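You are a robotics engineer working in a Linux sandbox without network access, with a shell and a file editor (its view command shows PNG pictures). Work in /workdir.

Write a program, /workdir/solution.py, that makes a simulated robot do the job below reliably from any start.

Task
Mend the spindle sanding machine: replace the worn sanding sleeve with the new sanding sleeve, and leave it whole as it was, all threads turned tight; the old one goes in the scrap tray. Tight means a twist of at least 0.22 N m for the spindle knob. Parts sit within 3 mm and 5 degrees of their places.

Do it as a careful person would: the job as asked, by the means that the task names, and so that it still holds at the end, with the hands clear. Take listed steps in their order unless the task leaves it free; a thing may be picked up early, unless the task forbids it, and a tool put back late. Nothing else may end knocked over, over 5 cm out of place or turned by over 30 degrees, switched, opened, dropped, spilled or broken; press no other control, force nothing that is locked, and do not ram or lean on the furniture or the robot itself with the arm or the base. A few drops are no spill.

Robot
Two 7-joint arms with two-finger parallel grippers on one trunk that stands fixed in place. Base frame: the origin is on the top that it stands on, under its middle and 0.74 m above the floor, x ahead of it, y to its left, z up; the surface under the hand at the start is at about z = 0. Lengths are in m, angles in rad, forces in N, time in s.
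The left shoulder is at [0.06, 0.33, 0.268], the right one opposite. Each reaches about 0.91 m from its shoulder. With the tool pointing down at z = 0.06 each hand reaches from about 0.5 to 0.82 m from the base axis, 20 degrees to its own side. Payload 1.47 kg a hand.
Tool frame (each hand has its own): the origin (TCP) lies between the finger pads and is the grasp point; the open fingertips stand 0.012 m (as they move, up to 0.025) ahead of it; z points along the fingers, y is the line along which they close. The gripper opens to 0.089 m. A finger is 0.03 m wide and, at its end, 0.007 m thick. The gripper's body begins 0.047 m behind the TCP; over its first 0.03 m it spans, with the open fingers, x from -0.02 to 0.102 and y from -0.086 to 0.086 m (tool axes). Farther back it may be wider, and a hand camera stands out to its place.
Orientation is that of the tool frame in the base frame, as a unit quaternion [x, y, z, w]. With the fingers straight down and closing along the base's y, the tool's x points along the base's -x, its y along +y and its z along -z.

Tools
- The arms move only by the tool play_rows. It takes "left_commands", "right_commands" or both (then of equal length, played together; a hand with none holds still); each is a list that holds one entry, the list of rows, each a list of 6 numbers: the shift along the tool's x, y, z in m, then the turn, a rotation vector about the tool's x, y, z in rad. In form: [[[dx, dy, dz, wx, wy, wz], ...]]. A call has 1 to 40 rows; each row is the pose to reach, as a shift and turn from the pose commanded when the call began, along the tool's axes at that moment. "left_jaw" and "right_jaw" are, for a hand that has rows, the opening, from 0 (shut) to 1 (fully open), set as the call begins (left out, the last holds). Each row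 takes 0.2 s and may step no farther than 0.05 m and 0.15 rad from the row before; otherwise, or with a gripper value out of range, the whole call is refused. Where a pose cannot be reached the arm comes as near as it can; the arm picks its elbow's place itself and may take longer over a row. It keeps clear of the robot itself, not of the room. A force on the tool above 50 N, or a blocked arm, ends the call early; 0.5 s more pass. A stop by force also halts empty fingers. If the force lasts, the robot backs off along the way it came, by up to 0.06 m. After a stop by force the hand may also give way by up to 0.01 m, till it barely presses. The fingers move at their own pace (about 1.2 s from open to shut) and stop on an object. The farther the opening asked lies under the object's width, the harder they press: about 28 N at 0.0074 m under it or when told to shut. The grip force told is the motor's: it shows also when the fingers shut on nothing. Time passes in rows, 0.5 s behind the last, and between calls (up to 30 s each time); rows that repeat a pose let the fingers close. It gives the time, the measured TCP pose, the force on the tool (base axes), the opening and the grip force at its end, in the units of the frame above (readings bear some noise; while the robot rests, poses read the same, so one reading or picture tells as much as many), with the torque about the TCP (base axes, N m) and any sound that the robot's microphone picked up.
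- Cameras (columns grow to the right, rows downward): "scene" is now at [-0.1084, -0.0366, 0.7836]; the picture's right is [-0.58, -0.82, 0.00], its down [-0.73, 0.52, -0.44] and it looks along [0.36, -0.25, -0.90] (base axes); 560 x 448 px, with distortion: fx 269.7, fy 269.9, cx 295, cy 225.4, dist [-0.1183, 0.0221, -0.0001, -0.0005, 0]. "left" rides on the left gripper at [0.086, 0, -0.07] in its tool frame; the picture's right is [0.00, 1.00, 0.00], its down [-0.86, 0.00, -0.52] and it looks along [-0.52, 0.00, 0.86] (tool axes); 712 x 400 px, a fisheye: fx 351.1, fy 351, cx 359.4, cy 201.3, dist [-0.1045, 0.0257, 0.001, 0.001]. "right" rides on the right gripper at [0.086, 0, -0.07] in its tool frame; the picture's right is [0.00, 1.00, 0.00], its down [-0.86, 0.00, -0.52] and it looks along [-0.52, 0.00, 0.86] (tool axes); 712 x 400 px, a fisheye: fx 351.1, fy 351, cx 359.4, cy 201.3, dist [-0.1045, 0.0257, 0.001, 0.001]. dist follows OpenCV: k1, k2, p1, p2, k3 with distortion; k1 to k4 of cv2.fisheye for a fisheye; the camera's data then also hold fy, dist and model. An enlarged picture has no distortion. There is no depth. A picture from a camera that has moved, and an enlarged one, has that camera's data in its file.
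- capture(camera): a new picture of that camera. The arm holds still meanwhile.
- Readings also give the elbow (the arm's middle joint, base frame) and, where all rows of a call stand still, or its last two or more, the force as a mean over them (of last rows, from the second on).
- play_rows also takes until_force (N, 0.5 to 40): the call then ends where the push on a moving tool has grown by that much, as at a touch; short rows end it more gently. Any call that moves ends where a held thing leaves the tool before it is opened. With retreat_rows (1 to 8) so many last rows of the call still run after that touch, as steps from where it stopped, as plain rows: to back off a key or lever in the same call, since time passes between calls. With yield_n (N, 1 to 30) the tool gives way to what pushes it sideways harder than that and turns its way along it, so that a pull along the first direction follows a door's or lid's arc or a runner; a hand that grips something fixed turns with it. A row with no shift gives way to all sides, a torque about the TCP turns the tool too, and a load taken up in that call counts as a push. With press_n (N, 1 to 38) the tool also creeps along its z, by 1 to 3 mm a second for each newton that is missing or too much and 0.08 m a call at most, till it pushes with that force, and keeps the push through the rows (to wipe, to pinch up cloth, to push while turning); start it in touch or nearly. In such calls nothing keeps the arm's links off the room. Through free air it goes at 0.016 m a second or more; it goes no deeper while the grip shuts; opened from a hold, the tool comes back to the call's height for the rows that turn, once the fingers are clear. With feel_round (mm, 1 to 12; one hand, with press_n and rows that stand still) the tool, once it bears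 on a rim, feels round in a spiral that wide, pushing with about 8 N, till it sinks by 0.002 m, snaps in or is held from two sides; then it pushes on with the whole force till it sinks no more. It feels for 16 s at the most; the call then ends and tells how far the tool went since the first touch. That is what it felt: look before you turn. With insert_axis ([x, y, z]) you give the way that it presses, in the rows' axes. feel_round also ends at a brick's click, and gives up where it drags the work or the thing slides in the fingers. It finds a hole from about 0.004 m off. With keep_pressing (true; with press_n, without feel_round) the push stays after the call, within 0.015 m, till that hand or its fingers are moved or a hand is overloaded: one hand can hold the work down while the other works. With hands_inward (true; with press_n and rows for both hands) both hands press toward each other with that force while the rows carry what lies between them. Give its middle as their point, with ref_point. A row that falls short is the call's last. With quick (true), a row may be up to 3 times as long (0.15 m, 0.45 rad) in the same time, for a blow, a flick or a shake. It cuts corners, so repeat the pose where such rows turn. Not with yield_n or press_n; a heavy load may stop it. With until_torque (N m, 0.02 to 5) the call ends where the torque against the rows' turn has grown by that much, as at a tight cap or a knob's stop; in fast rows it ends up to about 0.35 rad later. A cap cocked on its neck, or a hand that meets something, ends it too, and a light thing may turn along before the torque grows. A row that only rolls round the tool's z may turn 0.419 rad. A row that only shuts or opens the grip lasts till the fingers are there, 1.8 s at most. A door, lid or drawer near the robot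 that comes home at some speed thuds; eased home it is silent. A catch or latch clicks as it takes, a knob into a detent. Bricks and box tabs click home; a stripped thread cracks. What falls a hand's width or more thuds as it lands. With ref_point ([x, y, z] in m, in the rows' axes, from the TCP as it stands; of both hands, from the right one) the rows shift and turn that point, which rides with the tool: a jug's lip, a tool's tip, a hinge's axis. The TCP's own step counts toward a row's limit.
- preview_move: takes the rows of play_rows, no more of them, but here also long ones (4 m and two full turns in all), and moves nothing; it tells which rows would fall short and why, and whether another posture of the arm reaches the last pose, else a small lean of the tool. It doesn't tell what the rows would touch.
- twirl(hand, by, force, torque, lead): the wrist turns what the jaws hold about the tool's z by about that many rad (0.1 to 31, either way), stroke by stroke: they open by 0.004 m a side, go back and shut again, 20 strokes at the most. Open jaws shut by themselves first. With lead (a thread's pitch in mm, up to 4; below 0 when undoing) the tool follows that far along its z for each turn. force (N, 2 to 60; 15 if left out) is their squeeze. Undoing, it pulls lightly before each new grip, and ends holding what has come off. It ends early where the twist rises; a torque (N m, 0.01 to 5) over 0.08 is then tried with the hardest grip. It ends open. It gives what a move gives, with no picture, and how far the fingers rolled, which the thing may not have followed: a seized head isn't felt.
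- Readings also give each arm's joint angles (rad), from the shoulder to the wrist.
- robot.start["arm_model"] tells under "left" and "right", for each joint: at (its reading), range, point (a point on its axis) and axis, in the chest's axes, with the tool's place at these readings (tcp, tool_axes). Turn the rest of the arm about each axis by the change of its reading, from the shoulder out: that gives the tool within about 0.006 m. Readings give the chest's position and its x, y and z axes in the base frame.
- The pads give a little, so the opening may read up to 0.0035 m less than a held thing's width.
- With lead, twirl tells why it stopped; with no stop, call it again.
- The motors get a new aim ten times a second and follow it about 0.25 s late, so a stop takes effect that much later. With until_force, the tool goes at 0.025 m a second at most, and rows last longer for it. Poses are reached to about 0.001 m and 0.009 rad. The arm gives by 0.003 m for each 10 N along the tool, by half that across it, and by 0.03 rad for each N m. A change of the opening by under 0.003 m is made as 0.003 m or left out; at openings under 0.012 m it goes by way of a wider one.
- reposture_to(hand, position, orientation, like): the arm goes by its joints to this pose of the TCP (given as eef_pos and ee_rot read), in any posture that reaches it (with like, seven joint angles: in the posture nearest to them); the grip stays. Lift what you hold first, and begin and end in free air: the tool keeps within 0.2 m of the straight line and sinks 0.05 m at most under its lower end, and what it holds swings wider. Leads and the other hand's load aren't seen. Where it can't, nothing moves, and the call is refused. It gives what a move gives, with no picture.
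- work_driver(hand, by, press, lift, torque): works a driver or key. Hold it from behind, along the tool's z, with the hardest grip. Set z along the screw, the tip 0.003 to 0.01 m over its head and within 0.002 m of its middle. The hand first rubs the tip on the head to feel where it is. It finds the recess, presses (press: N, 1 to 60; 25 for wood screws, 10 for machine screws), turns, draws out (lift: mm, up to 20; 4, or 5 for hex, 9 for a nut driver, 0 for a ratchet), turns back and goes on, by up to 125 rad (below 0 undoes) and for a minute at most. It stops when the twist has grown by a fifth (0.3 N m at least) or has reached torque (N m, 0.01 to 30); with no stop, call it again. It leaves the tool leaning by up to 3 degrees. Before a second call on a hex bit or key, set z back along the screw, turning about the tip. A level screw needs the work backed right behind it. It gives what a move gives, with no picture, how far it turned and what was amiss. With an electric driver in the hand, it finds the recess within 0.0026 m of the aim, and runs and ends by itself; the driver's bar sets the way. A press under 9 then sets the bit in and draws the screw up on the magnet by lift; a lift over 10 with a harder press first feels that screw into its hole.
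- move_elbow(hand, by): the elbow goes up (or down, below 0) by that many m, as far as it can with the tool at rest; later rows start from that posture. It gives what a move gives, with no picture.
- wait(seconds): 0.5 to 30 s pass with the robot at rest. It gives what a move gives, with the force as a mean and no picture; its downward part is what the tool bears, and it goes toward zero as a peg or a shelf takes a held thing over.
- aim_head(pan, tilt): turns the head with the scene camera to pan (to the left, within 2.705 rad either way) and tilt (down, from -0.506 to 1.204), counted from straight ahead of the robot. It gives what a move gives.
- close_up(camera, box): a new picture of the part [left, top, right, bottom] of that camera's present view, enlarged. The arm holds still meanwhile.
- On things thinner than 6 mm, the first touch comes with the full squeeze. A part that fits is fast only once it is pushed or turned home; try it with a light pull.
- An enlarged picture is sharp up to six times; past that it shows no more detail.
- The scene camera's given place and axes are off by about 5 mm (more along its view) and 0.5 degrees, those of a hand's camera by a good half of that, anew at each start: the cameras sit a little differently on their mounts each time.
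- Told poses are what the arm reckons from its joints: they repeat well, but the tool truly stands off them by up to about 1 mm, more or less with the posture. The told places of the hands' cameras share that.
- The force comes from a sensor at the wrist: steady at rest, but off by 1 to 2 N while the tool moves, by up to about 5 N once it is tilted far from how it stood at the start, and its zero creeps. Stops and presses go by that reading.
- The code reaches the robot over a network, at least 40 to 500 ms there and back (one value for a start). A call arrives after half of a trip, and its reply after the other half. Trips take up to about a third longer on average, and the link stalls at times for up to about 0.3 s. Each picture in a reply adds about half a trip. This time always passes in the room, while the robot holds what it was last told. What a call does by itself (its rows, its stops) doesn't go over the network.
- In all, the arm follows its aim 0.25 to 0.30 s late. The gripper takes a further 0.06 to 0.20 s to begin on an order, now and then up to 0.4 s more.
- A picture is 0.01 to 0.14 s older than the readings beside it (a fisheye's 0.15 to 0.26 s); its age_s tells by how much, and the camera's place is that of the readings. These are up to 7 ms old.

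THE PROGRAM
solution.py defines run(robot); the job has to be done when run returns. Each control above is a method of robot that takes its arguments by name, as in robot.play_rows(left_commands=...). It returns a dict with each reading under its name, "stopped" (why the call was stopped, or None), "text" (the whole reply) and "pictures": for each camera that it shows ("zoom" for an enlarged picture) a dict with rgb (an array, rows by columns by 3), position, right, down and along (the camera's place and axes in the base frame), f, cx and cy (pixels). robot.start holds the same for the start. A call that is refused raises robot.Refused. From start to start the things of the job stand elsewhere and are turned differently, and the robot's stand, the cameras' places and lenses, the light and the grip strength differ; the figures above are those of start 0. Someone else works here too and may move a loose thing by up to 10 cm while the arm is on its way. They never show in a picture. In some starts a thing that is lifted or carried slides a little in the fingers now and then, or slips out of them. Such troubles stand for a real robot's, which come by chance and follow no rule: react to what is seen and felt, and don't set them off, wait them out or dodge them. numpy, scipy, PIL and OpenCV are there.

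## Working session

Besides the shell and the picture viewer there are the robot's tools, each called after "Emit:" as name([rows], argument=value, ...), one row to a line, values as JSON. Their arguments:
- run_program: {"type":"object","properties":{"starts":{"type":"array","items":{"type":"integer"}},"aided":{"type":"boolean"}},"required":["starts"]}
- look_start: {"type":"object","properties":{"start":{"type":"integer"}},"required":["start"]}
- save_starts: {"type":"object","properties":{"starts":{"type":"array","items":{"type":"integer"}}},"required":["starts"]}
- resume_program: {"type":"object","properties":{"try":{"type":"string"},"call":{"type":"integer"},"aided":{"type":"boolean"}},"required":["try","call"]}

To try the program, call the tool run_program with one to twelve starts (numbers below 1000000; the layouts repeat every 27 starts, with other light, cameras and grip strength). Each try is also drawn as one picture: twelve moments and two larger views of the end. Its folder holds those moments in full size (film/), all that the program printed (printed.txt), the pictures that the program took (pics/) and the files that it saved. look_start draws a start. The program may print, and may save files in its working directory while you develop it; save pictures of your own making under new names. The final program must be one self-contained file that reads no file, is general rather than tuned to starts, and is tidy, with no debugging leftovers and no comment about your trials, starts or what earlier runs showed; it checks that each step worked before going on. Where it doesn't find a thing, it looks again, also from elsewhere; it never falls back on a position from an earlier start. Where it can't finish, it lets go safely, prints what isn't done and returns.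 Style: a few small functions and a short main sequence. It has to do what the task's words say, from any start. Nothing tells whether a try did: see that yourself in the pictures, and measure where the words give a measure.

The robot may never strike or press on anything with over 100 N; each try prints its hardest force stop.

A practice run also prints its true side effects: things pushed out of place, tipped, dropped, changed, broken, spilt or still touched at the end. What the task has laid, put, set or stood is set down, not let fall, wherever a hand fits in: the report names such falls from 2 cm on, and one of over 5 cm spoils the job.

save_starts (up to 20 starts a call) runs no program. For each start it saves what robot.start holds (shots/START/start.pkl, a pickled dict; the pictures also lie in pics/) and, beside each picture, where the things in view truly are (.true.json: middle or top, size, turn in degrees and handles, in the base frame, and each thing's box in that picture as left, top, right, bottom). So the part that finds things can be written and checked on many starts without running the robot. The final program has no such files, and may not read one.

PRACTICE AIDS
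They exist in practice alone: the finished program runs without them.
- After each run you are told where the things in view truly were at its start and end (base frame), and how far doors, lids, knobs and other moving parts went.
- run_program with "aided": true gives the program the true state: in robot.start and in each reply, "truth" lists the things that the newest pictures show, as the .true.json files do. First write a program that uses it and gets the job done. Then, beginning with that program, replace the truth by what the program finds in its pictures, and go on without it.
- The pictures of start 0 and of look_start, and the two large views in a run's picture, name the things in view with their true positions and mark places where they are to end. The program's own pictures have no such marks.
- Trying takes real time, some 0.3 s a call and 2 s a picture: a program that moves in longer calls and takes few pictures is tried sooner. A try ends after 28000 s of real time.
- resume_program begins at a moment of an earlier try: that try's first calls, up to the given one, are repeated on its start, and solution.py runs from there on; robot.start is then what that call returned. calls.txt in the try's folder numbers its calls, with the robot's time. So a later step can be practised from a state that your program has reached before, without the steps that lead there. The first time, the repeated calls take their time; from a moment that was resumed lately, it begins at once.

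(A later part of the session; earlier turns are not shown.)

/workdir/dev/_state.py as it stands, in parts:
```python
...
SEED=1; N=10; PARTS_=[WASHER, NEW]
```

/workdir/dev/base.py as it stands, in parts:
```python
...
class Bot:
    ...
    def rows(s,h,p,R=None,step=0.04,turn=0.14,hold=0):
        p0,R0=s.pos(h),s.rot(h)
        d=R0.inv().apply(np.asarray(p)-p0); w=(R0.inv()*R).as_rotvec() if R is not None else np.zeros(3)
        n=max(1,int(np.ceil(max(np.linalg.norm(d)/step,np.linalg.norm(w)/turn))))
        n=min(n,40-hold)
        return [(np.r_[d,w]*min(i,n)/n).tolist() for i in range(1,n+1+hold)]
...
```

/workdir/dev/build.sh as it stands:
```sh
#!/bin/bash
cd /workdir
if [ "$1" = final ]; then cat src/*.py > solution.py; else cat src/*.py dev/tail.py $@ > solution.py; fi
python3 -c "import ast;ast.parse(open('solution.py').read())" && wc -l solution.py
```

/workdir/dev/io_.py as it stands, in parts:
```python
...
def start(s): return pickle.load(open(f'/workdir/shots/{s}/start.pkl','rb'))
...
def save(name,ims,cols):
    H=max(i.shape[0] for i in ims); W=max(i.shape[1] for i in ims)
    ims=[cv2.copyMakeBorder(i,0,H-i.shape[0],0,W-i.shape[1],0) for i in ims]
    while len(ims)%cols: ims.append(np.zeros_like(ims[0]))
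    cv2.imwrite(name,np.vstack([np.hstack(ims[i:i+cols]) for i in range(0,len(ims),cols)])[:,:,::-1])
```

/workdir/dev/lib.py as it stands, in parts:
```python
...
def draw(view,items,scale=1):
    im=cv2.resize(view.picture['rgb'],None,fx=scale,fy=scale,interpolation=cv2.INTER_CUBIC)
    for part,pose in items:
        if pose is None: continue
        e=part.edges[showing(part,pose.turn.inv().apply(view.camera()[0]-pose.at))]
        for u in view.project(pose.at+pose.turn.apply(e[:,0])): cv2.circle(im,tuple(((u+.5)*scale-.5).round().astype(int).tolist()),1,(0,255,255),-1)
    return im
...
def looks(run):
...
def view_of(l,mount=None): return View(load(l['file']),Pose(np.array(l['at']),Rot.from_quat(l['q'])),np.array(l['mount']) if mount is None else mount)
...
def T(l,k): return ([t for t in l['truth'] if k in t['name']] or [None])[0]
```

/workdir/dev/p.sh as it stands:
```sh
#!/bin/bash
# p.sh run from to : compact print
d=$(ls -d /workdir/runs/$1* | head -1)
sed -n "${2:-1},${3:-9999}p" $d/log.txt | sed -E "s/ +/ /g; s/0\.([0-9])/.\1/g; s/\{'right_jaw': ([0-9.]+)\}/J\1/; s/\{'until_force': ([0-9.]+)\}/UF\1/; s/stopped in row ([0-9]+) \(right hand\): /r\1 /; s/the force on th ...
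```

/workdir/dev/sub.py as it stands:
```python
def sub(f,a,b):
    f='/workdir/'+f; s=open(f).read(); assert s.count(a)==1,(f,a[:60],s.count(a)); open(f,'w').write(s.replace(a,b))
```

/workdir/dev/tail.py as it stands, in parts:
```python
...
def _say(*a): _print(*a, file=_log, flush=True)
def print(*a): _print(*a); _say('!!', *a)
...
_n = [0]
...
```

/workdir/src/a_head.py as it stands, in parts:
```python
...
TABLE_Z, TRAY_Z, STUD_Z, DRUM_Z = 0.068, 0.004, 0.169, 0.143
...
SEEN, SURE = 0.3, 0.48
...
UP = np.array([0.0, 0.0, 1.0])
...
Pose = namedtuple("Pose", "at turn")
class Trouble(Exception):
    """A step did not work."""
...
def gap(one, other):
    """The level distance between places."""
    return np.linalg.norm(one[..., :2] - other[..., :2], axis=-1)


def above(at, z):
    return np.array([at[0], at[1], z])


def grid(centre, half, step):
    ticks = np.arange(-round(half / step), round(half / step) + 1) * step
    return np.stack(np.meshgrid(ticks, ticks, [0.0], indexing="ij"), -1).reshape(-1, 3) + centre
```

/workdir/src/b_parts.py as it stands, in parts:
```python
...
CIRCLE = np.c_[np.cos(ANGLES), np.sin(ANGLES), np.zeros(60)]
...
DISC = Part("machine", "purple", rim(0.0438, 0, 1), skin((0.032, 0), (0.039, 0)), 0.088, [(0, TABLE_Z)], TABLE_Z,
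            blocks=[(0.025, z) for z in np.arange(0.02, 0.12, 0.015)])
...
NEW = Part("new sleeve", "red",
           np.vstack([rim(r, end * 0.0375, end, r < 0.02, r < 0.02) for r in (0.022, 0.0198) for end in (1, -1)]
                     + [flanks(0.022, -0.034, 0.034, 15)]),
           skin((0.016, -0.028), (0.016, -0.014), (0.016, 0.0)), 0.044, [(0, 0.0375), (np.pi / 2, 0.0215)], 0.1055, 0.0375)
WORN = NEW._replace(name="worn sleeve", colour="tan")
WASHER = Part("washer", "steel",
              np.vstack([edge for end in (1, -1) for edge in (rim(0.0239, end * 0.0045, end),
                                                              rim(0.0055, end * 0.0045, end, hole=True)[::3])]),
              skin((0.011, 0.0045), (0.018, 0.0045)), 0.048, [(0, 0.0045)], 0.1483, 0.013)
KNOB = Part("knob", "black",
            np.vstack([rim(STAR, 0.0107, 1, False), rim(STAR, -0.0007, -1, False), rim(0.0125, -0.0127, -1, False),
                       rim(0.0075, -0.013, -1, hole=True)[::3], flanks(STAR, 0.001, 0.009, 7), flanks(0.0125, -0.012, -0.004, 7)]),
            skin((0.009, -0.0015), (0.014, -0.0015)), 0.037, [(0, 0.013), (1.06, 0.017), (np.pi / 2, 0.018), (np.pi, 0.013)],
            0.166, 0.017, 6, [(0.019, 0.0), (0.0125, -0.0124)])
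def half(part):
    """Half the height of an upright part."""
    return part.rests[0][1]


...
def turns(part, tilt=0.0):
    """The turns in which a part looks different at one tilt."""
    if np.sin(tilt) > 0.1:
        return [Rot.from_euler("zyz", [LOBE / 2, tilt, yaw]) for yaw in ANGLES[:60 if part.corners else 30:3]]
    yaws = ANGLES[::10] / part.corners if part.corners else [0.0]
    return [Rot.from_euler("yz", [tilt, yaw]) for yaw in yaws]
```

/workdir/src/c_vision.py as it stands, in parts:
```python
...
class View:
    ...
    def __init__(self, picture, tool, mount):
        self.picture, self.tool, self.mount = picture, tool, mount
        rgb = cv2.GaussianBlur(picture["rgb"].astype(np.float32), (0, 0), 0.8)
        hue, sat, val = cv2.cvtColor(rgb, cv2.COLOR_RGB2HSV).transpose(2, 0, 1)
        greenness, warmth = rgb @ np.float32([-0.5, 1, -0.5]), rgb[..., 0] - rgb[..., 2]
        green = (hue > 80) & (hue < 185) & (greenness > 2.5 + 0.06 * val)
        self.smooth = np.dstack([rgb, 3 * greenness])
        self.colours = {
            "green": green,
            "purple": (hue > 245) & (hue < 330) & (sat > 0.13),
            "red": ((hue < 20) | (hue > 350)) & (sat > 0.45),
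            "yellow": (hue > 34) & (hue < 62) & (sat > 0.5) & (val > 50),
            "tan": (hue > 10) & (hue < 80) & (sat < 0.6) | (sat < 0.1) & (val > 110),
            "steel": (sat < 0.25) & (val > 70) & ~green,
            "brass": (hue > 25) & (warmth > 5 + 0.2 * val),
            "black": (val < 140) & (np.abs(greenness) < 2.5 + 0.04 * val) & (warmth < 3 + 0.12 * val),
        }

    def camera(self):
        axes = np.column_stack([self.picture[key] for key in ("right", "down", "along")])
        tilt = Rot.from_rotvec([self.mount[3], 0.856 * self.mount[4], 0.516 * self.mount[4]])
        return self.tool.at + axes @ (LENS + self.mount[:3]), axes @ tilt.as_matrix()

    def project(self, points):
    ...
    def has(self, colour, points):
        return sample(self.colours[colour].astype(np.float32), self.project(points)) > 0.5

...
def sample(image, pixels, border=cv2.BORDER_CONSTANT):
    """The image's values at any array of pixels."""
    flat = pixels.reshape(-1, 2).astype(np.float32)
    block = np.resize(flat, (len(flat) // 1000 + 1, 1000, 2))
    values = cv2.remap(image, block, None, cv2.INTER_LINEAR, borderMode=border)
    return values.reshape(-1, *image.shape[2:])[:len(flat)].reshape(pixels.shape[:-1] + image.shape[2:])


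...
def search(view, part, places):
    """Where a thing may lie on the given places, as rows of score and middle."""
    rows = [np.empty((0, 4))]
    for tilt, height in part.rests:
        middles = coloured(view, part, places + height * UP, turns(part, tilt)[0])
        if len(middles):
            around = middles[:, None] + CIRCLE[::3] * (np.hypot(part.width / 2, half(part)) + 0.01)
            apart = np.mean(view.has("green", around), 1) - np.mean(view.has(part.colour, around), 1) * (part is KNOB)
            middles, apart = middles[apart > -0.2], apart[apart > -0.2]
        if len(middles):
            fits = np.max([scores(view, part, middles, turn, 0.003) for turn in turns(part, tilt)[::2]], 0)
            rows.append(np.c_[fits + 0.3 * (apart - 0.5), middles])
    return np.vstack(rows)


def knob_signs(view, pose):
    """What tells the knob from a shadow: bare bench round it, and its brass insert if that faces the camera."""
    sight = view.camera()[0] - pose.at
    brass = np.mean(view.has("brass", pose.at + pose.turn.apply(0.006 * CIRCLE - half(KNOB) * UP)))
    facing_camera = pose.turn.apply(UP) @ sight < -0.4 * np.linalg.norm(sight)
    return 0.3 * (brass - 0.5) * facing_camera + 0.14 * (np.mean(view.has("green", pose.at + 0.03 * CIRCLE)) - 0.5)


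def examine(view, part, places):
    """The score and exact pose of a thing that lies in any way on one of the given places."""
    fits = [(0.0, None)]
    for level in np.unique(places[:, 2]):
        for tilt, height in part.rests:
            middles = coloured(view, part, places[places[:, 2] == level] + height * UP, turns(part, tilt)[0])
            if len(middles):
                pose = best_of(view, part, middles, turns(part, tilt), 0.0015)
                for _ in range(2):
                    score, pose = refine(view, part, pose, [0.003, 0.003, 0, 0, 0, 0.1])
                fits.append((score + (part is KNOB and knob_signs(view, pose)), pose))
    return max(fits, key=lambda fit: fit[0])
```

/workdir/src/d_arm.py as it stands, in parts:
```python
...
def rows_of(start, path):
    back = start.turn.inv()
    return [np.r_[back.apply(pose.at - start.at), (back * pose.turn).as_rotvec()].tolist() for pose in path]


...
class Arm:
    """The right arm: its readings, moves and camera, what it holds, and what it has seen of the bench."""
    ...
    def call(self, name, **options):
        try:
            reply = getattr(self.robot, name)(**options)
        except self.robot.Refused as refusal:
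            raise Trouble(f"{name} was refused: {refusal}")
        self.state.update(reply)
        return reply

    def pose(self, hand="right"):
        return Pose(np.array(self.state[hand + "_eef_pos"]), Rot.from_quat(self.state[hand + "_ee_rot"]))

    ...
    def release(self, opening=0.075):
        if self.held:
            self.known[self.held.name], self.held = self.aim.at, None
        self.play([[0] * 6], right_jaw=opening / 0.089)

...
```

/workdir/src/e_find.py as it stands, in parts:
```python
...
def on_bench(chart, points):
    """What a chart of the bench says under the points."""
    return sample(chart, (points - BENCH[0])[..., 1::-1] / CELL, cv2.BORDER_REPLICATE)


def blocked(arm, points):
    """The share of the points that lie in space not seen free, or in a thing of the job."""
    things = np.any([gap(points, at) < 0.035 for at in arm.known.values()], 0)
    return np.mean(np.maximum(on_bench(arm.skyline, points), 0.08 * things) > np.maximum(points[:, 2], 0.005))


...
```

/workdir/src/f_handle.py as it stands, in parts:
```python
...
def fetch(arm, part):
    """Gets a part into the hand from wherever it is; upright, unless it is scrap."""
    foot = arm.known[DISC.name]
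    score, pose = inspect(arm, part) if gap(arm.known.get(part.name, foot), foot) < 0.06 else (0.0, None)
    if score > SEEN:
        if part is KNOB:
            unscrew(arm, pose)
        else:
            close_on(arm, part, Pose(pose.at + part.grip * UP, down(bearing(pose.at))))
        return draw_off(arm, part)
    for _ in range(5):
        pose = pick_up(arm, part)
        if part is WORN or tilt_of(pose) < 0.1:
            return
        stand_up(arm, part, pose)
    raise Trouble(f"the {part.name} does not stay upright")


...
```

Emit:
resume_program(try="048_start55", call=127, aided=true)

```text
start 55: the program ran to its end; ended at 1339 s after 673 calls; force stops 0; side effects: none; picture: runs/051_start55/film.png
truly, at the start (base frame, m): new sanding sleeve middle [0.198, 0.099, 0.038], turned 176.0 degrees; drum washer middle [0.24, -0.195, 0.149], turned -90.0 degrees; spindle knob middle [0.24, -0.195, 0.166], turned -90.0 degrees; worn sanding sleeve middle [0.24, -0.195, 0.106], turned -90.0 degrees; sleeve tray top [0.225, -0.525, 0.004], turned -88.0 degrees; sander leaflet middle [0.498, -0.185, 0.133], turned -89.0 degrees; spindle sanding machine middle [0.241, -0.195, 0.085], turned -90.0 degrees
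truly, at the end (base frame, m): new sanding sleeve middle [0.15, 0.01, 0.038], turned 112.0 degrees; drum washer middle [0.45, -0.501, 0.005], turned -168.0 degrees; spindle knob middle [0.33, 0.1, 0.013], turned 117.0 degrees; worn sanding sleeve middle [0.24, -0.195, 0.106], turned -88.0 degrees; sleeve tray top [0.225, -0.525, 0.004], turned -88.0 degrees; spindle sanding machine middle [0.242, -0.195, 0.085], turned -90.0 degrees; smooth mallet cheek middle [0.21, 0.277, 0.01], turned -93.0 degrees; mallet core block middle [0.348, 0.282, 0.01], turned -96.0 degrees; sander leaflet middle [0.499, -0.181, 0.133], turned -89.0 degrees
wash s=0.9 [ 0.25 -0.2   0.26] -> ([0.284, -0.217, 0.073], 180) #20 ok 96s ['the hand did not get through to ', 'the hand did not get through to ', 'the hand did not get through to '] 0.85  [-0.  -0.2  6.3]/180
wash s=0.9 [ 0.39 -0.47  0.26] -> ([0.393, -0.468, 0.005], 180) #87 ok 23s  0.83  [1.1 0.3 7.2]/180
wash s=0.3 [ 0.32 -0.26  0.26] -> ([0.315, -0.24, 0.073], 180) #110 ok 22s  0.79  [ 0.2 -0.1  6.3]/180
wash s=0.3 [ 0.38 -0.37  0.26] -> ([0.364, -0.43, 0.005], 180) #133 ok 28s  0.83  [ 0.7 -0.2  6.3]/180
wash s=0.0 [ 0.39 -0.5   0.22] -> ([0.374, -0.534, 0.005], 0) #156 ok 22s  0.87  [ 0.8 -0.1  6.2]/0
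wash s=0.2 [ 0.39 -0.4   0.26] -> ([0.393, -0.487, 0.005], 0) #179 ok 46s  0.80  [1.6 0.4 6.1]/0
wash s=0.2 [ 0.39 -0.42  0.26] -> ([0.389, -0.473, 0.005], 0) #211 ok 27s  0.84  [ 0.5 -0.2  7. ]/0
wash s=0.0 [ 0.24 -0.2   0.26] -> ([0.183, -0.155, 0.073], 180) #234 ok 29s  0.73  [ 0.2 -0.2  6.5]/180
wash s=0.1 [ 0.26 -0.21  0.26] -> ([0.21, -0.158, 0.073], 0) #262 ok 24s  0.71  [ 0.7 -0.4  7.1]/0
wash s=0.7 [ 0.38 -0.38  0.26] -> ([0.378, -0.385, 0.005], 0) #285 ok 24s  0.79  [ 0.1 -0.5  8.3]/0
new  s=0.4 [ 0.26 -0.08  0.26] -> ([0.259, -0.123, 0.106], 0) #328 ok 23s  0.77  [ 2.4  0.8 -1. ]/0
new  s=1.0 [ 0.24 -0.18  0.26] -> ([0.272, -0.048, 0.038], 180) #351 ok 30s  0.84  [ 1.3  0.  -1.1]/180
new  s=0.5 [ 0.25 -0.05  0.26] -> ([0.308, -0.026, 0.021], 90) #381 ok 72s  0.84  [ 1.8  0.4 -0. ]/0
new  s=0.0 [ 0.24 -0.19  0.26] -> ([0.216, -0.259, 0.089], 90) #425 ok 86s  0.82  [2.3 0.3 0.1]/180
new  s=0.4 [ 0.25 -0.04  0.26] -> ([0.195, 0.0, 0.021], 90) #477 ok 72s  0.81  [1.5 0.  0.2]/180
new  s=0.6 [ 0.25 -0.03  0.26] -> ([0.257, -0.053, 0.038], 180) #521 ok 23s  0.82  [0.9 0.6 0.6]/180
new  s=0.6 [ 0.26 -0.07  0.26] -> ([0.292, 0.004, 0.021], 90) #544 ok 74s  0.80  [1.  0.2 0.1]/180
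new  s=0.0 [0.2  0.1  0.18] -> ([0.197, 0.099, 0.038], 180) #588 ok 19s  0.84  [ 0.8 -0.2  0.2]/180
new  s=0.0 [ 0.24 -0.2   0.25] -> ([0.24, -0.194, 0.181], 180) #607 ok 10s  0.78  [ 1.1  0.1 -1.5]/180
new  s=0.5 [ 0.26 -0.06  0.26] -> ([0.238, 0.018, 0.021], 90) #623 ok 74s  0.78  [ 0.8  0.8 -0.4]/180
```

```bash
cd /workdir; n=$(grep -n "#20 " runs/051_start55/log.txt | head -1 | cut -d: -f1); W=180 dev/p.sh 051 $n $((n+85)) | grep -v -E "STATE|close_up|preview|capture|==" | sed -E 's/ z=\[[^]]*\]//; s/ T=.*w=[.0-9]+//'
```

```text
 #21 play3 t=26.6 p=[ .239 -.1947 .2999] yaw=.641 F=[-.1, .3, .1] 
 * examine machine .60 [ .2395 -.195 .068 ] tilt=0 hd=.00 (.0s)
 #23 play3 t=262.2 p=[ .2397 -.1947 .2201] yaw=.641 F=[-.1, .0, .1] 
 * measure machine .60 [ .2396 -.195 .068 ] tilt=0 hd=.00 (.0s)
 * on_spindle washer .25 [ .2397 -.195 .1622] tilt=0 hd=.00 (.0s)
 #25 play3 t=263.8 p=[ .24 -.1951 .3004] yaw=.639 F=[.3, .0, .1] 
 #26 play8 t=266.1 p=[ .2193 -.1846 .3001] yaw=1.540 F=[.5, -.2, .2] 
 * examine washer .18 [ .2386 -.1742 .0725] tilt=0 hd=.00 (.3s)
 * search washer n=5297 [ .4276 .285 -.22 .0725] (.4s)
 #30 play22 t=272.6 p=[ .285 -.2201 .3004] yaw=-1.145 F=[.1, .4, .0] 
 * examine washer .80 [ .2831 -.217 .0725] tilt=0 hd=-.03 (.2s)
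 #34 play5 t=275.2 p=[ .2836 -.2166 .3001] yaw=-1.599 F=[.1, .2, .2] 
 #35 play30 {'until_force': 8, 'right_jaw': .79} t=281.8 p=[ .2832 -.2171 .1626] yaw=-1.596 F=[-.4, -.4, 2.3] STOP r30 force
!! Mishap: the hand did not get through to its place.
 #36 play1 J.84 t=283.1 p=[ .2831 -.2172 .1625] yaw=-1.596 F=[.1, .0, .1] 
 #37 play5 t=284.7 p=[ .2828 -.2172 .2999] yaw=-1.596 F=[.1, .3, .2] 
 #38 play19 t=289.2 p=[ .2391 -.1953 .2996] yaw=.645 F=[.2, .1, -.1] 
 * examine machine .57 [ .2397 -.1948 .068 ] tilt=0 hd=-.07 (.0s)
 #40 play3 t=29.8 p=[ .2398 -.1948 .2198] yaw=.643 F=[.0, -.1, .1] 
 * measure machine .60 [ .2396 -.1949 .068 ] tilt=0 hd=.00 (.0s)
 * on_spindle washer .26 [ .2396 -.1947 .1621] tilt=0 hd=.00 (.0s)
 #42 play4 t=292.6 p=[ .2394 -.1951 .3002] yaw=.643 F=[.1, .1, .0] 
 #43 play3 t=293.9 p=[ .2827 -.2173 .2999] yaw=.468 F=[.0, .1, .0] 
 * examine washer .85 [ .2831 -.2178 .0725] tilt=0 hd=-.02 (.3s)
 #47 play10 t=297.5 p=[ .2829 -.2177 .2994] yaw=1.551 F=[.1, -.1, .2] 
 #48 play30 {'until_force': 8, 'right_jaw': .79} t=304.2 p=[ .284 -.2179 .1624] yaw=1.551 F=[-.6, -.1, 1.6] STOP r30 force
!! Mishap: the hand did not get through to its place.
 #49 play1 J.84 t=305.2 p=[ .2839 -.2179 .1623] yaw=1.551 F=[.1, -.1, .0] 
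 #50 play5 t=306.9 p=[ .2835 -.2182 .2996] yaw=1.551 F=[.0, -.2, -.2] 
 #51 play8 t=309.2 p=[ .2392 -.1948 .2994] yaw=.643 F=[.2, .0, .0] 
 * examine machine .59 [ .2397 -.1946 .068 ] tilt=0 hd=-.00 (.0s)
 #53 play3 t=31.8 p=[ .2391 -.1941 .2204] yaw=.645 F=[.1, .0, .2] 
 * measure machine .59 [ .2395 -.1949 .068 ] tilt=0 hd=.00 (.0s)
 * on_spindle washer .14 [ .2395 -.195 .1504] tilt=0 hd=.00 (.0s)
 #55 play3 t=312.4 p=[ .2392 -.195 .3 ] yaw=.643 F=[.0, .1, .1] 
 #56 play3 t=313.6 p=[ .2828 -.2183 .2999] yaw=.464 F=[.2, .0, .1] 
 * examine washer .84 [ .2833 -.2179 .0725] tilt=0 hd=.00 (.2s)
 #60 play15 t=318.2 p=[ .2829 -.2175 .2999] yaw=-1.307 F=[.1, .2, .1] 
 #61 play30 {'until_force': 8, 'right_jaw': .79} t=325.1 p=[ .284 -.2173 .1614] yaw=-1.305 F=[-.5, -.9, 3.3] STOP r30 force
!! Mishap: the hand did not get through to its place.
 #62 play1 J.84 t=326.1 p=[ .2838 -.2173 .1604] yaw=-1.304 F=[.1, -.2, .8] 
 #63 play5 t=327.8 p=[ .284 -.2176 .2992] yaw=-1.305 F=[.1, .1, .1] 
 #64 play17 t=331.9 p=[ .239 -.195 .2991] yaw=.645 F=[.3, .2, -.2] 
 * examine machine .59 [ .2395 -.1949 .068 ] tilt=0 hd=.00 (.0s)
 #66 play3 t=333.4 p=[ .2397 -.1956 .2199] yaw=.643 F=[.3, .1, .0] 
 * measure machine .60 [ .2398 -.195 .068 ] tilt=0 hd=.00 (.0s)
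 * on_spindle washer .22 [ .2399 -.1949 .1623] tilt=0 hd=.00 (.0s)
 #68 play4 t=335.2 p=[ .2391 -.1954 .2995] yaw=.645 F=[.0, .2, -.1] 
 #69 play3 t=336.5 p=[ .2832 -.2179 .2996] yaw=.466 F=[.0, .3, .1] 
```

```bash
cd /workdir; cat > dev/scores.py <<'E'
import glob,re,sys,collections,numpy as np
D=collections.defaultdict(list)
for pat in sys.argv[1:]:
  for d in sorted(glob.glob('/workdir/runs/'+pat)):
    for l in open(d+'/log.txt'):
        m=re.match(r' \* (measure|on_spindle|in_hand|examine) ([a-z ]+) (-?[0-9.]+)',l)
        if m: D[m[1],m[2]].append(float(m[3]))
for k,v in sorted(D.items()): print(k,len(v),'median',np.median(v),'low:',' '.join(f'{x:.2f}' for x in sorted(x for x in v if x>.2)[:14]))
E
python3 dev/scores.py '04[368]_*' '051*'
```

```text
('examine', 'knob') 48 median 0.83 low: 0.66 0.67 0.69 0.76 0.77 0.77 0.78 0.79 0.80 0.80 0.80 0.80 0.80 0.81
('examine', 'machine') 162 median 0.78 low: 0.57 0.59 0.59 0.60 0.74 0.74 0.75 0.75 0.75 0.75 0.75 0.75 0.75 0.75
('examine', 'new sleeve') 85 median 0.84 low: 0.28 0.39 0.51 0.52 0.54 0.56 0.57 0.61 0.67 0.72 0.75 0.76 0.76 0.77
('examine', 'tray') 42 median 0.8 low: 0.69 0.70 0.71 0.71 0.71 0.71 0.71 0.71 0.72 0.72 0.73 0.73 0.74 0.76
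('examine', 'washer') 89 median 0.88 low: 0.25 0.26 0.28 0.76 0.77 0.78 0.80 0.80 0.80 0.82 0.82 0.83 0.84 0.85
('examine', 'worn sleeve') 29 median 0.7 low: 0.41 0.52 0.53 0.58 0.59 0.60 0.62 0.64 0.65 0.67 0.69 0.69 0.69 0.70
('in_hand', 'knob') 14 median 0.86 low: 0.84 0.84 0.85 0.85 0.85 0.85 0.86 0.86 0.86 0.87 0.87 0.87 0.87 0.87
('in_hand', 'new sleeve') 24 median 0.81 low: 0.76 0.77 0.78 0.78 0.78 0.79 0.79 0.79 0.80 0.80 0.81 0.81 0.81 0.81
('in_hand', 'washer') 24 median 0.735 low: 0.66 0.66 0.68 0.69 0.70 0.70 0.71 0.72 0.73 0.73 0.73 0.73 0.74 0.74
('measure', 'knob') 70 median 0.75 low: 0.44 0.47 0.48 0.49 0.50 0.51 0.53 0.53 0.55 0.56 0.58 0.58 0.64 0.65
('measure', 'machine') 204 median 0.79 low: 0.59 0.60 0.60 0.60 0.64 0.64 0.65 0.65 0.66 0.66 0.68 0.68 0.70 0.71
('measure', 'tray') 14 median 0.735 low: 0.65 0.66 0.67 0.68 0.68 0.69 0.73 0.74 0.74 0.75 0.75 0.76 0.76 0.78
('on_spindle', 'knob') 42 median 0.78 low: 0.69 0.69 0.70 0.70 0.70 0.71 0.71 0.72 0.72 0.73 0.73 0.73 0.74 0.75
('on_spindle', 'new sleeve') 17 median 0.7 low: 0.68 0.69 0.70 0.70 0.70 0.70 0.70 0.71 0.74 0.75 0.76 0.76 0.77 0.77
('on_spindle', 'washer') 33 median 0.69 low: 0.22 0.25 0.26 0.26 0.66 0.66 0.67 0.67 0.67 0.67 0.68 0.68 0.68 0.69
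('on_spindle', 'worn sleeve') 14 median 0.715 low: 0.66 0.68 0.68 0.68 0.69 0.69 0.70 0.73 0.73 0.74 0.74 0.75 0.75 0.75
```

```bash
cd /workdir; grep -n -E "examine (worn sleeve 0\.(4|5)|new sleeve 0\.[3-5])" runs/04[368]_*/log.txt runs/051*/log.txt | cut -c1-150; cat > dev/show.py <<'E'
exec(open('dev/lib.py').read())
# show.py run:n[:part] ...  draws looks (nearest n), with examine fit
KEY={'knob':KNOB,'washer':WASHER,'new':NEW,'worn':WORN}
ims=[]
for a in sys.argv[1:]:
    run,n,*k=a.split(':'); L=looks(run); l=L[min(L,key=lambda m:abs(m-int(n)))]; v=view_of(l); items=[]
    if k:
        t=T(l,k[0]); c=np.array(t['centre']); P=KEY[k[0]]; floor=min([0,TRAY_Z,.02,TABLE_Z],key=lambda z:abs(c[2]-z-np.interp(np.radians(t['tilt']),*zip(*P.rests)))) if t['tilt']<100 or P is KNOB else min([0,TRAY_Z,.02,TABLE_Z],key=lambda z:abs(c[2]-z-half(P)))
        s,p=examine(v,P,grid(above(c,floor),.01,.002)); print(a,t['centre'],t['tilt'],round(s,2),p and p.at); items=[(P,p)]
    im=draw(v,items); h,w=im.shape[:2]; f=500/max(h,w); im=cv2.resize(im,None,fx=f,fy=f,interpolation=cv2.INTER_AREA); ims.append(cv2.copyMakeBorder(im,0,500-im.shape[0],0,500-im.shape[1],0))
save('dev/v.png',ims,3)
E
```

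```text
runs/043_start19/log.txt:36: * examine new sleeve 0.51 [0.1016 0.0058 0.0495] tilt=0 hd=-0.09  (1.1s)
runs/043_start19/log.txt:210: * examine new sleeve 0.56 [0.0998 0.0041 0.0375] tilt=0 hd=-0.23  (1.1s)
runs/046_start11/log.txt:225: * examine new sleeve 0.57 [0.1397 0.1757 0.0375] tilt=0 hd=0.13  (1.6s)
runs/046_start4/log.txt:208: * examine worn sleeve 0.58 [ 0.2741 -0.5265  0.0415] tilt=0 hd=0.02  (1.1s)
runs/046_start43/log.txt:208: * examine worn sleeve 0.41 [ 0.2806 -0.5784  0.0495] tilt=0 hd=0.29  (1.1s)
runs/048_start55/log.txt:197: * examine worn sleeve 0.52 [ 0.2246 -0.5234  0.0375] tilt=0 hd=-0.08  (1.1s)
runs/048_start74/log.txt:208: * examine worn sleeve 0.53 [ 0.2249 -0.5247  0.0415] tilt=0 hd=0.30  (1.2s)
runs/048_start79/log.txt:537: * examine worn sleeve 0.59 [ 0.2758 -0.5249  0.0415] tilt=0 hd=-0.40  (1.0s)
runs/051_start55/log.txt:627: * examine new sleeve 0.39 [ 0.2151 -0.2592  0.0895] tilt=90 hd=2.87  (1.5s)
runs/051_start55/log.txt:767: * examine new sleeve 0.54 [0.2934 0.0036 0.0215] tilt=90 hd=-3.07  (0.5s)
runs/051_start55/log.txt:773: * examine new sleeve 0.52 [0.2892 0.0043 0.0215] tilt=90 hd=-2.89  (0.6s)
```

```bash
cd /workdir; for a in 043_start19:36 046_start11:225 046_start43:208 048_start55:197 051_start55:627 051_start55:773; do r=${a%:*}; n=$(sed -n "$((${a#*:}-1))p" runs/$r/log.txt | grep -o "#[0-9]*" | tr -d '#'); k=$(sed -n "${a#*:}p" runs/$r/log.txt | awk '{print $3}'); echo -n "$r:$n:$k "; done > /tmp/a; cat /tmp/a; echo; python3 dev/show.py $(cat /tmp/a); W=150 dev/p.sh 046_start43 204 222
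```

```text
043_start19:21:new 046_start11:173:new 046_start43:162:worn 048_start55:153:worn 051_start55:445:new 051_start55:556:new 
043_start19:21:new [0.1, 0.005, 0.038] 0 0.5 [0.0997 0.0045 0.0375]
046_start11:173:new [0.14, 0.176, 0.038] 0 0.44 [0.1397 0.1757 0.0375]
046_start43:162:worn [0.279, -0.576, 0.042] 0 0.6 [ 0.2783 -0.5764  0.0415]
048_start55:153:worn [0.226, -0.525, 0.042] 0 0.48 [ 0.2272 -0.5233  0.0415]
051_start55:445:new [0.216, -0.259, 0.089] 90 0.43 [ 0.2152 -0.2586  0.0895]
051_start55:556:new [0.292, 0.004, 0.021] 90 0.5 [0.2889 0.0041 0.0215]
 #159 play5 t=305.3 p=[ .2803 -.5755 .3004] yaw=.000 z=[ .002 -.002] F=[-.2, .3, -.4] T=.01 w=.0664 
 #160 play8 t=307.7 p=[ .2802 -.5759 .2999] yaw=-.839 z=[-.007 .003] F=[.0, .1, -.2] T=.0 w=.0664 
 #161 capture new [.121, -.117, .038]/0 drum[.449, .011, .005]/0 spin[.301, -.02, .013]/0 worn[.279, -.576, .042]/0
 #162 close_up 
 * examine worn sleeve .41 [ .2806 -.5784 .0495] tilt=0 hd=.29 (1.1s)
 #163 capture new [.121, -.117, .038]/0 drum[.449, .011, .005]/0 spin[.301, -.02, .013]/0 worn[.279, -.576, .042]/0
 * search worn sleeve n=13333 [ .5558 .345 -.22 .0895] (3.3s)
 #164 play2 t=314.5 p=[ .2796 -.5748 .2998] yaw=-.836 z=[-.007 .003] F=[-.1, .4, -.2] T=.0 w=.0664 
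 #165 capture new [.121, -.117, .038]/0 drum[.449, .011, .005]/0 spin[.301, -.02, .013]/0 worn[.279, -.576, .042]/0
 #166 close_up 
 * examine worn sleeve .65 [ .2775 -.5753 .0375] tilt=0 hd=-.21 (1.4s)
 #167 play2 t=318.1 p=[ .2757 -.5751 .3001] yaw=-.845 z=[-.001 -.006] F=[-.1, -.1, -.2] T=.0 w=.0664 
 #168 capture new [.121, -.117, .038]/0 drum[.449, .011, .005]/0 spin[.301, -.02, .013]/0 worn[.279, -.576, .042]/0
 * examine tray .80 [ .2753 -.575 .015 ] tilt=0 hd=.04 (.2s)
== fetch new sleeve t=318.1
 STATE {"n": 168, "mount": [.0012330341459031264, -8.570816905918946e-05, .0050506769732987416, .004178969856667421, .0034960100494828374], "known": {
== pick_up new sleeve t=318.1
 #169 play19 t=323.3 p=[ .1188 -.1177 .3001] yaw=1.299 z=[ .001 -.002] F=[-.1, -.1, -.4] T=.0 w=.0664 
 #170 capture new [.121, -.117, .038]/0 drum[.449, .011, .005]/0 spin[.301, -.02, .013]/0 worn[.279, -.576, .042]/0
```

View /workdir/dev/v.png

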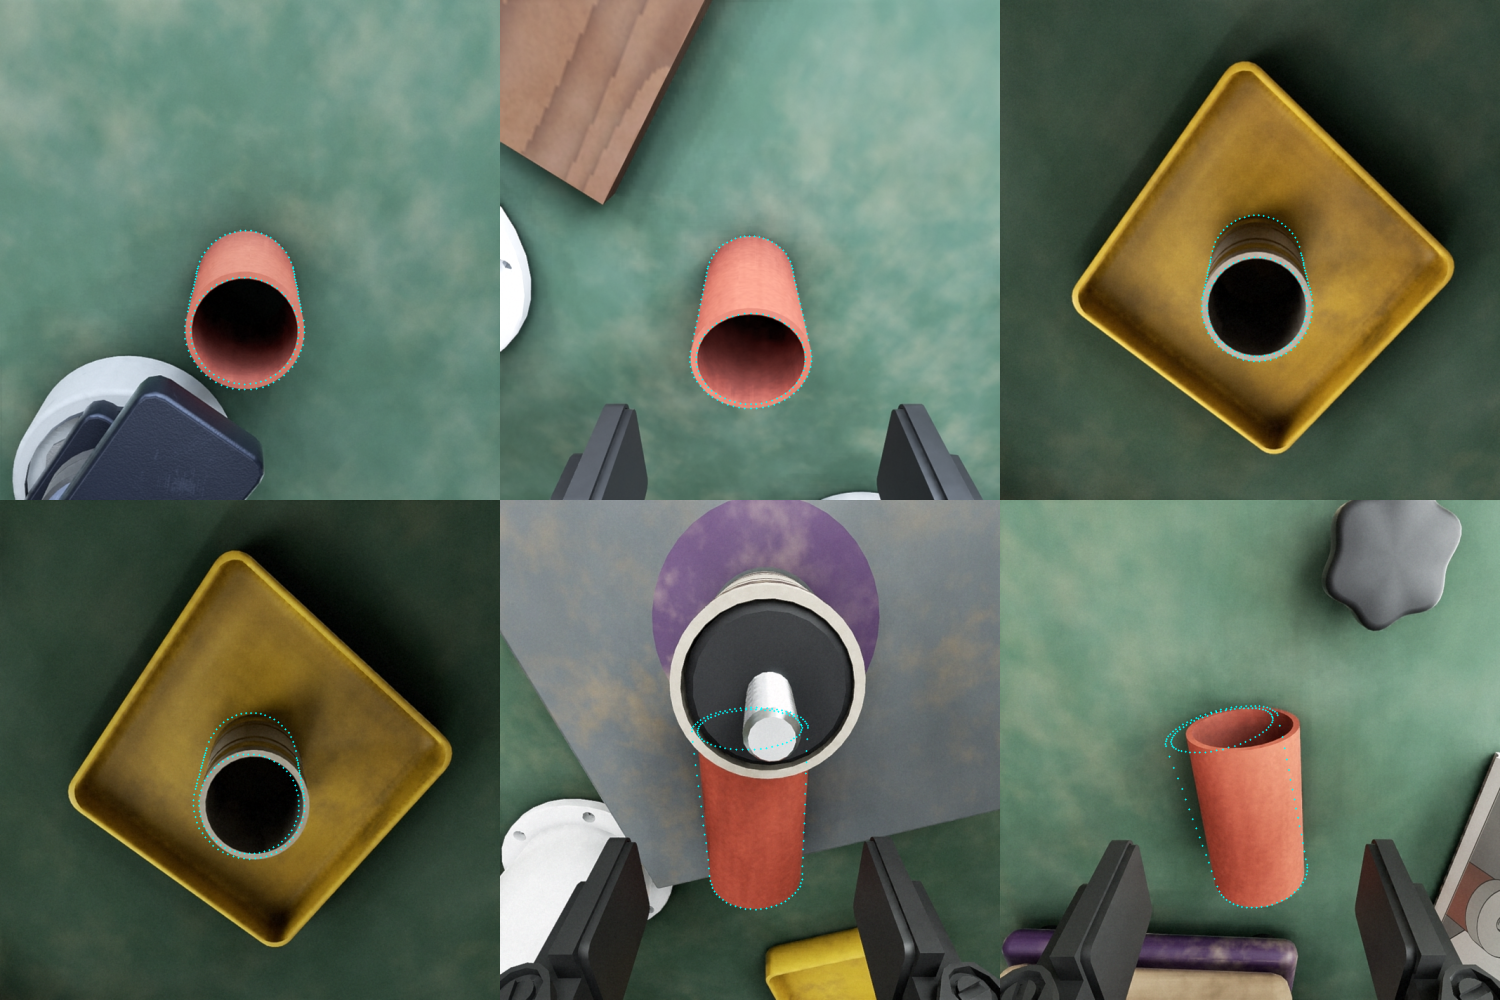

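```bash
cd /workdir; cat > dev/t34.py <<'E'
exec(open('dev/lib.py').read())
for d in sorted(glob.glob('runs/04[368]_*')):
    run=d[5:]; out=[]
    for key,P in (('new',NEW),('worn',WORN)):
        H=[];fr=[]
        for n,l in looks(run).items():
            t=T(l,key)
            if not(l['zoom'] and t and gap(np.array(l['zoom']),np.array(t['centre']))<.02 and t['tilt']==0): continue
            v=view_of(l); hsv=cv2.cvtColor(v.smooth[...,:3].copy(),cv2.COLOR_RGB2HSV); pts=np.array(t['centre'])+P.skin
            h=sample(hsv,v.project(pts).round()); h[:,0]=(h[:,0]+180)%360-180; H.append(h); fr.append(np.mean(v.has(P.colour,pts)))
        H=np.vstack(H); q=np.percentile(H,[5,50,95],axis=0)
        out.append(f"{key} h{q[:,0].round().astype(int)} s{q[:,1].round(2)} v{q[:,2].round().astype(int)} min{min(fr):.2f}")
    print(run[-7:],' | '.join(out))
E
python3 dev/t34.py
```

```text
start12 new h[-9 10 60] s[0.39 0.63 0.9 ] v[  2 136 233] min0.83 | worn h[-1 41 87] s[0.1  0.46 0.76] v[  2  21 141] min0.44
start19 new h[ -4  10 133] s[0.29 0.46 0.84] v[  2 211 253] min0.39 | worn h[-4 40 75] s[0.05 0.41 0.75] v[  1   7 113] min0.61
_start3 new h[ 0 11 69] s[0.13 0.62 0.96] v[  1 160 220] min0.83 | worn h[ 9 33 64] s[0.16 0.51 0.82] v[  1  33 171] min0.56
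start44 new h[-1 10 50] s[0.27 0.61 0.87] v[  3 142 245] min0.78 | worn h[-13  39  83] s[0.13 0.41 0.74] v[  1   8 120] min0.50
start11 new h[-1  9 85] s[0.24 0.55 0.87] v[  2 141 248] min0.39 | worn h[22 38 56] s[0.13 0.47 0.82] v[  2  33 130] min0.61
_start4 new h[ 0 12 39] s[0.34 0.59 0.82] v[  3 166 238] min0.67 | worn h[-19  39  87] s[0.13 0.48 0.82] v[  1  11 112] min0.50
start43 new h[-1 11 79] s[0.33 0.57 0.89] v[  1 203 244] min0.72 | worn h[-4 35 75] s[0.14 0.56 0.83] v[  1  21 154] min0.39
start45 new h[-2 10 43] s[0.39 0.55 0.88] v[  3 200 253] min0.72 | worn h[ 8 35 58] s[0.11 0.45 0.82] v[  2  35 171] min0.56
start55 new h[-3 13 24] s[0.25 0.57 0.86] v[  2 179 220] min0.61 | worn h[ 7 39 71] s[0.16 0.63 0.89] v[  1  26 148] min0.33
start62 new h[ 0 14 35] s[0.48 0.53 0.93] v[  4 208 241] min0.83 | worn h[18 39 57] s[0.15 0.52 0.83] v[  2  31 166] min0.56
start65 new h[-1 11 62] s[0.16 0.51 0.9 ] v[  2 158 230] min0.67 | worn h[ 14  41 101] s[0.12 0.55 0.88] v[  1   9 106] min0.50
start71 new h[ 1  9 87] s[0.18 0.59 0.88] v[  3 148 232] min0.72 | worn h[ 8 35 46] s[0.11 0.46 0.78] v[  1   8 116] min0.56
start74 new h[-8  9 28] s[0.39 0.61 0.91] v[  5 127 227] min0.61 | worn h[-28  38  91] s[0.12 0.51 0.84] v[  1  34 142] min0.50
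start79 new h[ 3 15 81] s[0.38 0.47 0.87] v[  3 125 247] min0.44 | worn h[ 6 40 91] s[0.13 0.52 0.81] v[  1  10 129] min0.39
```

```bash
cd /workdir; python3 - <<'E'
import sys; sys.path.insert(0,'dev')
from sub import sub
sub('src/c_vision.py','''& (sat > 0.45),''','''& (sat > 0.35),''')
sub('src/c_vision.py','''"tan": (hue > 10) & (hue < 80) & (sat < 0.6) | (sat < 0.1) & (val > 110),''','''"tan": (hue > 22) & (hue < 80) & (sat < 0.6) | (sat < 0.1) & (val > 110) | (val < 45) & ~green,''')
sub('src/b_parts.py','''ANGLES[:60 if part.corners else 30:3]]''','''ANGLES[:30] * (2 if part.corners else 1)]''')
sub('src/c_vision.py','''turns(part, tilt)[::2]], 0)''','''turns(part, tilt)[::3]], 0)''')
E
cat > dev/t35.py <<'E'
exec(open('dev/lib.py').read())
for pat in sys.argv[1:]:
  for d in sorted(glob.glob('runs/'+pat)):
    run=d[5:]; out=[]
    for key,P,Q in (('new',NEW,WORN),('worn',WORN,NEW)):
        o=[]
        for n,l in looks(run).items():
            t=T(l,key)
            if not(l['zoom'] and t and gap(np.array(l['zoom']),np.array(t['centre']))<.02): continue
            v=view_of(l); c=np.array(t['centre']); h=.0375 if t['tilt'] in (0,180) else .0215
            places=np.vstack([grid(above(c+rng_ if 0 else c+[.0007,.0011,0],z),.012,.002) for z in ((0,TRAY_Z,.012,.02) if c[2]-h<.03 else (TABLE_Z,))])
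            s,p=examine(v,P,places); s2,_=examine(v,Q,places); e=np.abs(p.at-c).max()*1e3
            o.append(f"{s:.2f}/{s2:.2f}"+(f"(#{n} e{e:.0f})" if e>(4.9 if key=='worn' else 2) else ''))
        out.append(key+' '+' '.join(o))
    print(run[-7:],' | '.join(out),flush=True)
E
(python3 dev/t35.py '043*' '046*' > /tmp/o1 &  python3 dev/t35.py '048*' '051*' > /tmp/o2; wait); cat /tmp/o1 /tmp/o2
```

```text
start12 new 0.86/0.52 0.87/0.64 0.85/0.23 | worn 0.79/0.00 0.80/0.00
start19 new 0.84/0.56 0.84/0.56 0.83/0.20 | worn 0.79/0.00 0.81/0.00
_start3 new 0.87/0.58 0.87/0.58 0.85/0.23 | worn 0.80/0.00 0.81/0.00
start44 new 0.88/0.61 0.88/0.58 0.84/0.25 | worn 0.79/0.00 0.79/0.00
start11 new 0.88/0.60 0.88/0.59 0.86/0.05 | worn 0.82/0.00 0.82/0.00
_start4 new 0.83/0.57 0.83/0.64 0.84/0.27 | worn 0.78/0.00 0.79/0.00
start43 new 0.88/0.59 0.88/0.65 0.86/0.18 0.88/0.65 0.84/0.18 | worn 0.79/0.00 0.82/0.00 0.80/0.00
start45 new 0.87/0.58 0.86/0.57 0.84/0.08 | worn 0.80/0.00 0.80/0.00
start55 new 0.87/0.65 0.87/0.58 0.84/0.31 | worn 0.78/0.00 0.78/0.00
start62 new 0.88/0.65 0.88/0.58 0.86/0.10 | worn 0.78/0.00 0.79/0.00
start65 new 0.87/0.58 0.87/0.58 0.85/0.10 | worn 0.81/0.00 0.81/0.00
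start71 new 0.89/0.59(#21 e2) 0.88/0.58 0.85/0.16 | worn 0.80/0.00 0.79/0.00
start74 new 0.88/0.59 0.88/0.59 0.84/0.24 | worn 0.80/0.00 0.80/0.00
start79 new 0.83/0.51 0.83/0.51 0.85/0.14 | worn 0.79/0.00 0.79/0.00
start55 new 0.87/0.60 0.84/0.29 0.86/0.51 0.82/0.34 0.88/0.59 0.85/0.21 0.87/0.00 0.85/0.00 0.87/0.51 0.86/0.13 0.83/0.00 0.41/0.12 0.87/0.58 0.86/0.14 0.87/0.00 0.84/0.00 0.86/0.58 0.83/0.17 0.85/0.59 0.84/0.18 0.82/0.00 0.85/0.00 0.87/0.64 0.83/0.16 0.86/0.57 0.86/0.11 0.82/0.00 0.85/0.00 0.84/0.64 0.84/0.19 0.87/0.52 | worn 
```

```bash
cd /workdir; python3 - <<'E'
import sys; sys.path.insert(0,'dev')
from sub import sub
s=open('src/c_vision.py').read(); a=s.index('def knob_signs'); b=s.index('def examine')
s=s[:a]+'''def signs(view, part, pose):
    """What tells the worn sleeve from the red one, and the knob, with its brass insert, from a shadow."""
    def share(colour, points):
        return np.mean(view.has(colour, pose.at + points))

    if part is not KNOB:
        return -0.5 * share("red", pose.turn.apply(part.skin)) * (part is WORN)
    sight = view.camera()[0] - pose.at
    insert_shows = pose.turn.apply(UP) @ sight < -0.4 * np.linalg.norm(sight)
    brass = share("brass", pose.turn.apply(0.006 * CIRCLE - half(KNOB) * UP))
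    return 0.3 * (brass - 0.5) * insert_shows + 0.14 * (share("green", 0.03 * CIRCLE) - 0.5)


'''+s[b:]
open('src/c_vision.py','w').write(s)
sub('src/c_vision.py','score + (part is KNOB and knob_signs(view, pose))','score + signs(view, part, pose)')
sub('src/e_find.py','''    """The share of the points that lie in space not seen free, or in a thing of the job."""
    things = np.any([gap(points, at) < 0.035 for at in arm.known.values()], 0)
    return np.mean(np.maximum(on_bench(arm.skyline, points), 0.08 * things) > np.maximum(points[:, 2], 0.005))
''','''    """The share of the points that lie in space not seen free; those in a thing of the job weigh more."""
    things = np.any([(gap(points, at) < 0.035) & (points[:, 2] < (STUD_Z + 0.01 if name == DISC.name else 0.08))
                     for name, at in arm.known.items()], 0)
    return np.mean((on_bench(arm.skyline, points) > np.maximum(points[:, 2], 0.005)) + 4 * things)
''')
sub('src/f_handle.py','''    if score > SEEN:
        if part is KNOB:''','''    if score > SURE:
        if part is KNOB:''')
E
(python3 dev/t35.py '043*' '046*' > /tmp/o1 &  python3 dev/t35.py '048_start[67]*'  > /tmp/o2; wait); cat /tmp/o1 /tmp/o2
```

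```text
start12 new 0.86/0.11 0.87/0.25 0.85/0.00 | worn 0.79/0.00 0.77/0.00
start19 new 0.84/0.17 0.84/0.15 0.83/0.00 | worn 0.77/0.00 0.81/0.00
_start3 new 0.87/0.16 0.87/0.19 0.85/0.00 | worn 0.77/0.00 0.75/0.00
start44 new 0.88/0.20 0.88/0.19 0.84/0.00 | worn 0.76/0.00 0.72/0.00
start11 new 0.88/0.20 0.88/0.17 0.86/0.00 | worn 0.80/0.00 0.82/0.00
_start4 new 0.83/0.21 0.83/0.28 0.84/0.00 | worn 0.73/0.00 0.79/0.00
start43 new 0.88/0.20 0.88/0.29 0.86/0.00 0.88/0.26 0.84/0.00 | worn 0.73/0.00 0.79/0.00 0.74/0.00
start45 new 0.87/0.19 0.86/0.13 0.84/0.00 | worn 0.80/0.00 0.80/0.00
start62 new 0.88/0.27 0.88/0.20 0.86/0.00 | worn 0.78/0.00 0.79/0.00
start65 new 0.87/0.17 0.87/0.19 0.85/0.00 | worn 0.81/0.00 0.79/0.00
start71 new 0.89/0.18(#21 e2) 0.88/0.20 0.85/0.00 | worn 0.78/0.00 0.78/0.00
start74 new 0.88/0.14 0.88/0.14 0.84/0.00 | worn 0.80/0.00 0.78/0.00
start79 new 0.83/0.15 0.83/0.15 0.85/0.00 | worn 0.76/0.00 0.77/0.00
```

```bash
cd /workdir; cat > dev/inject.py <<'E'


# ======== dev: deliberate drops
_play = Arm.play; _inj = dict(armed=False, rng=None)
def _dropping(self, rows, **o):
    I = _inj; rng = I['rng']
    if I['armed'] and self.held and not o and len(rows) >= 4 and np.linalg.norm(rows[-1][:3]) > 0.05 and rng.random() < (0.2 if np.hypot(*rows[-1][:2]) < 0.03 else 0.8):
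        I['armed'] = False; part = self.held; k = int(rng.integers(1, len(rows) - 1)); start = self.aim
        path = [Pose(start.at + start.turn.apply(r[:3]), start.turn * Rot.from_rotvec(r[3:])) for r in rows]
        _play(self, rows[:k]); self.held = None
        _play(self, rows_of(self.aim, path[k:k + 3]), right_jaw=(part.width + 0.012) / 0.089)
        self.held = part; self.release(); self.call('capture', camera='right'); t = [t for t in self.state.get('truth') or [] if part.name.split()[0] in t['name']]
        print(f"DROP {part.name[:4]} #{_n[0]} {path[k].at.round(2)} -> {t and (t[0]['centre'], t[0]['tilt'])}")
        raise Trouble('dropped')
    return _play(self, rows, **o)
Arm.play = _dropping
_works = works
def works(arm, step, *details):
    if _inj['rng'] is None: _inj['rng'] = np.random.default_rng(int(arm.robot.start['pictures']['right']['rgb'].sum()) + SEED)
    _inj['armed'] = bool(details) and details[0] in () or bool(details) and details[0].name in DROPS and _inj['rng'].random() < RATE
    return _works(arm, step, *details)
_print0 = print
def print(*a):
    if a[0] == 'Mishap: dropped.': _say('!!', *a)
    else: _print0(a[0].replace('Mishap: ', ' - ')[:110])
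E
sed -i "s/bool(details) and details\[0\] in () or //" dev/inject.py
echo "SEED=1; RATE=1.0; DROPS=('knob','washer','worn sleeve','new sleeve')" > dev/_opt.py; dev/build.sh dev/_opt.py dev/inject.py
```

```text
1011 solution.py
```

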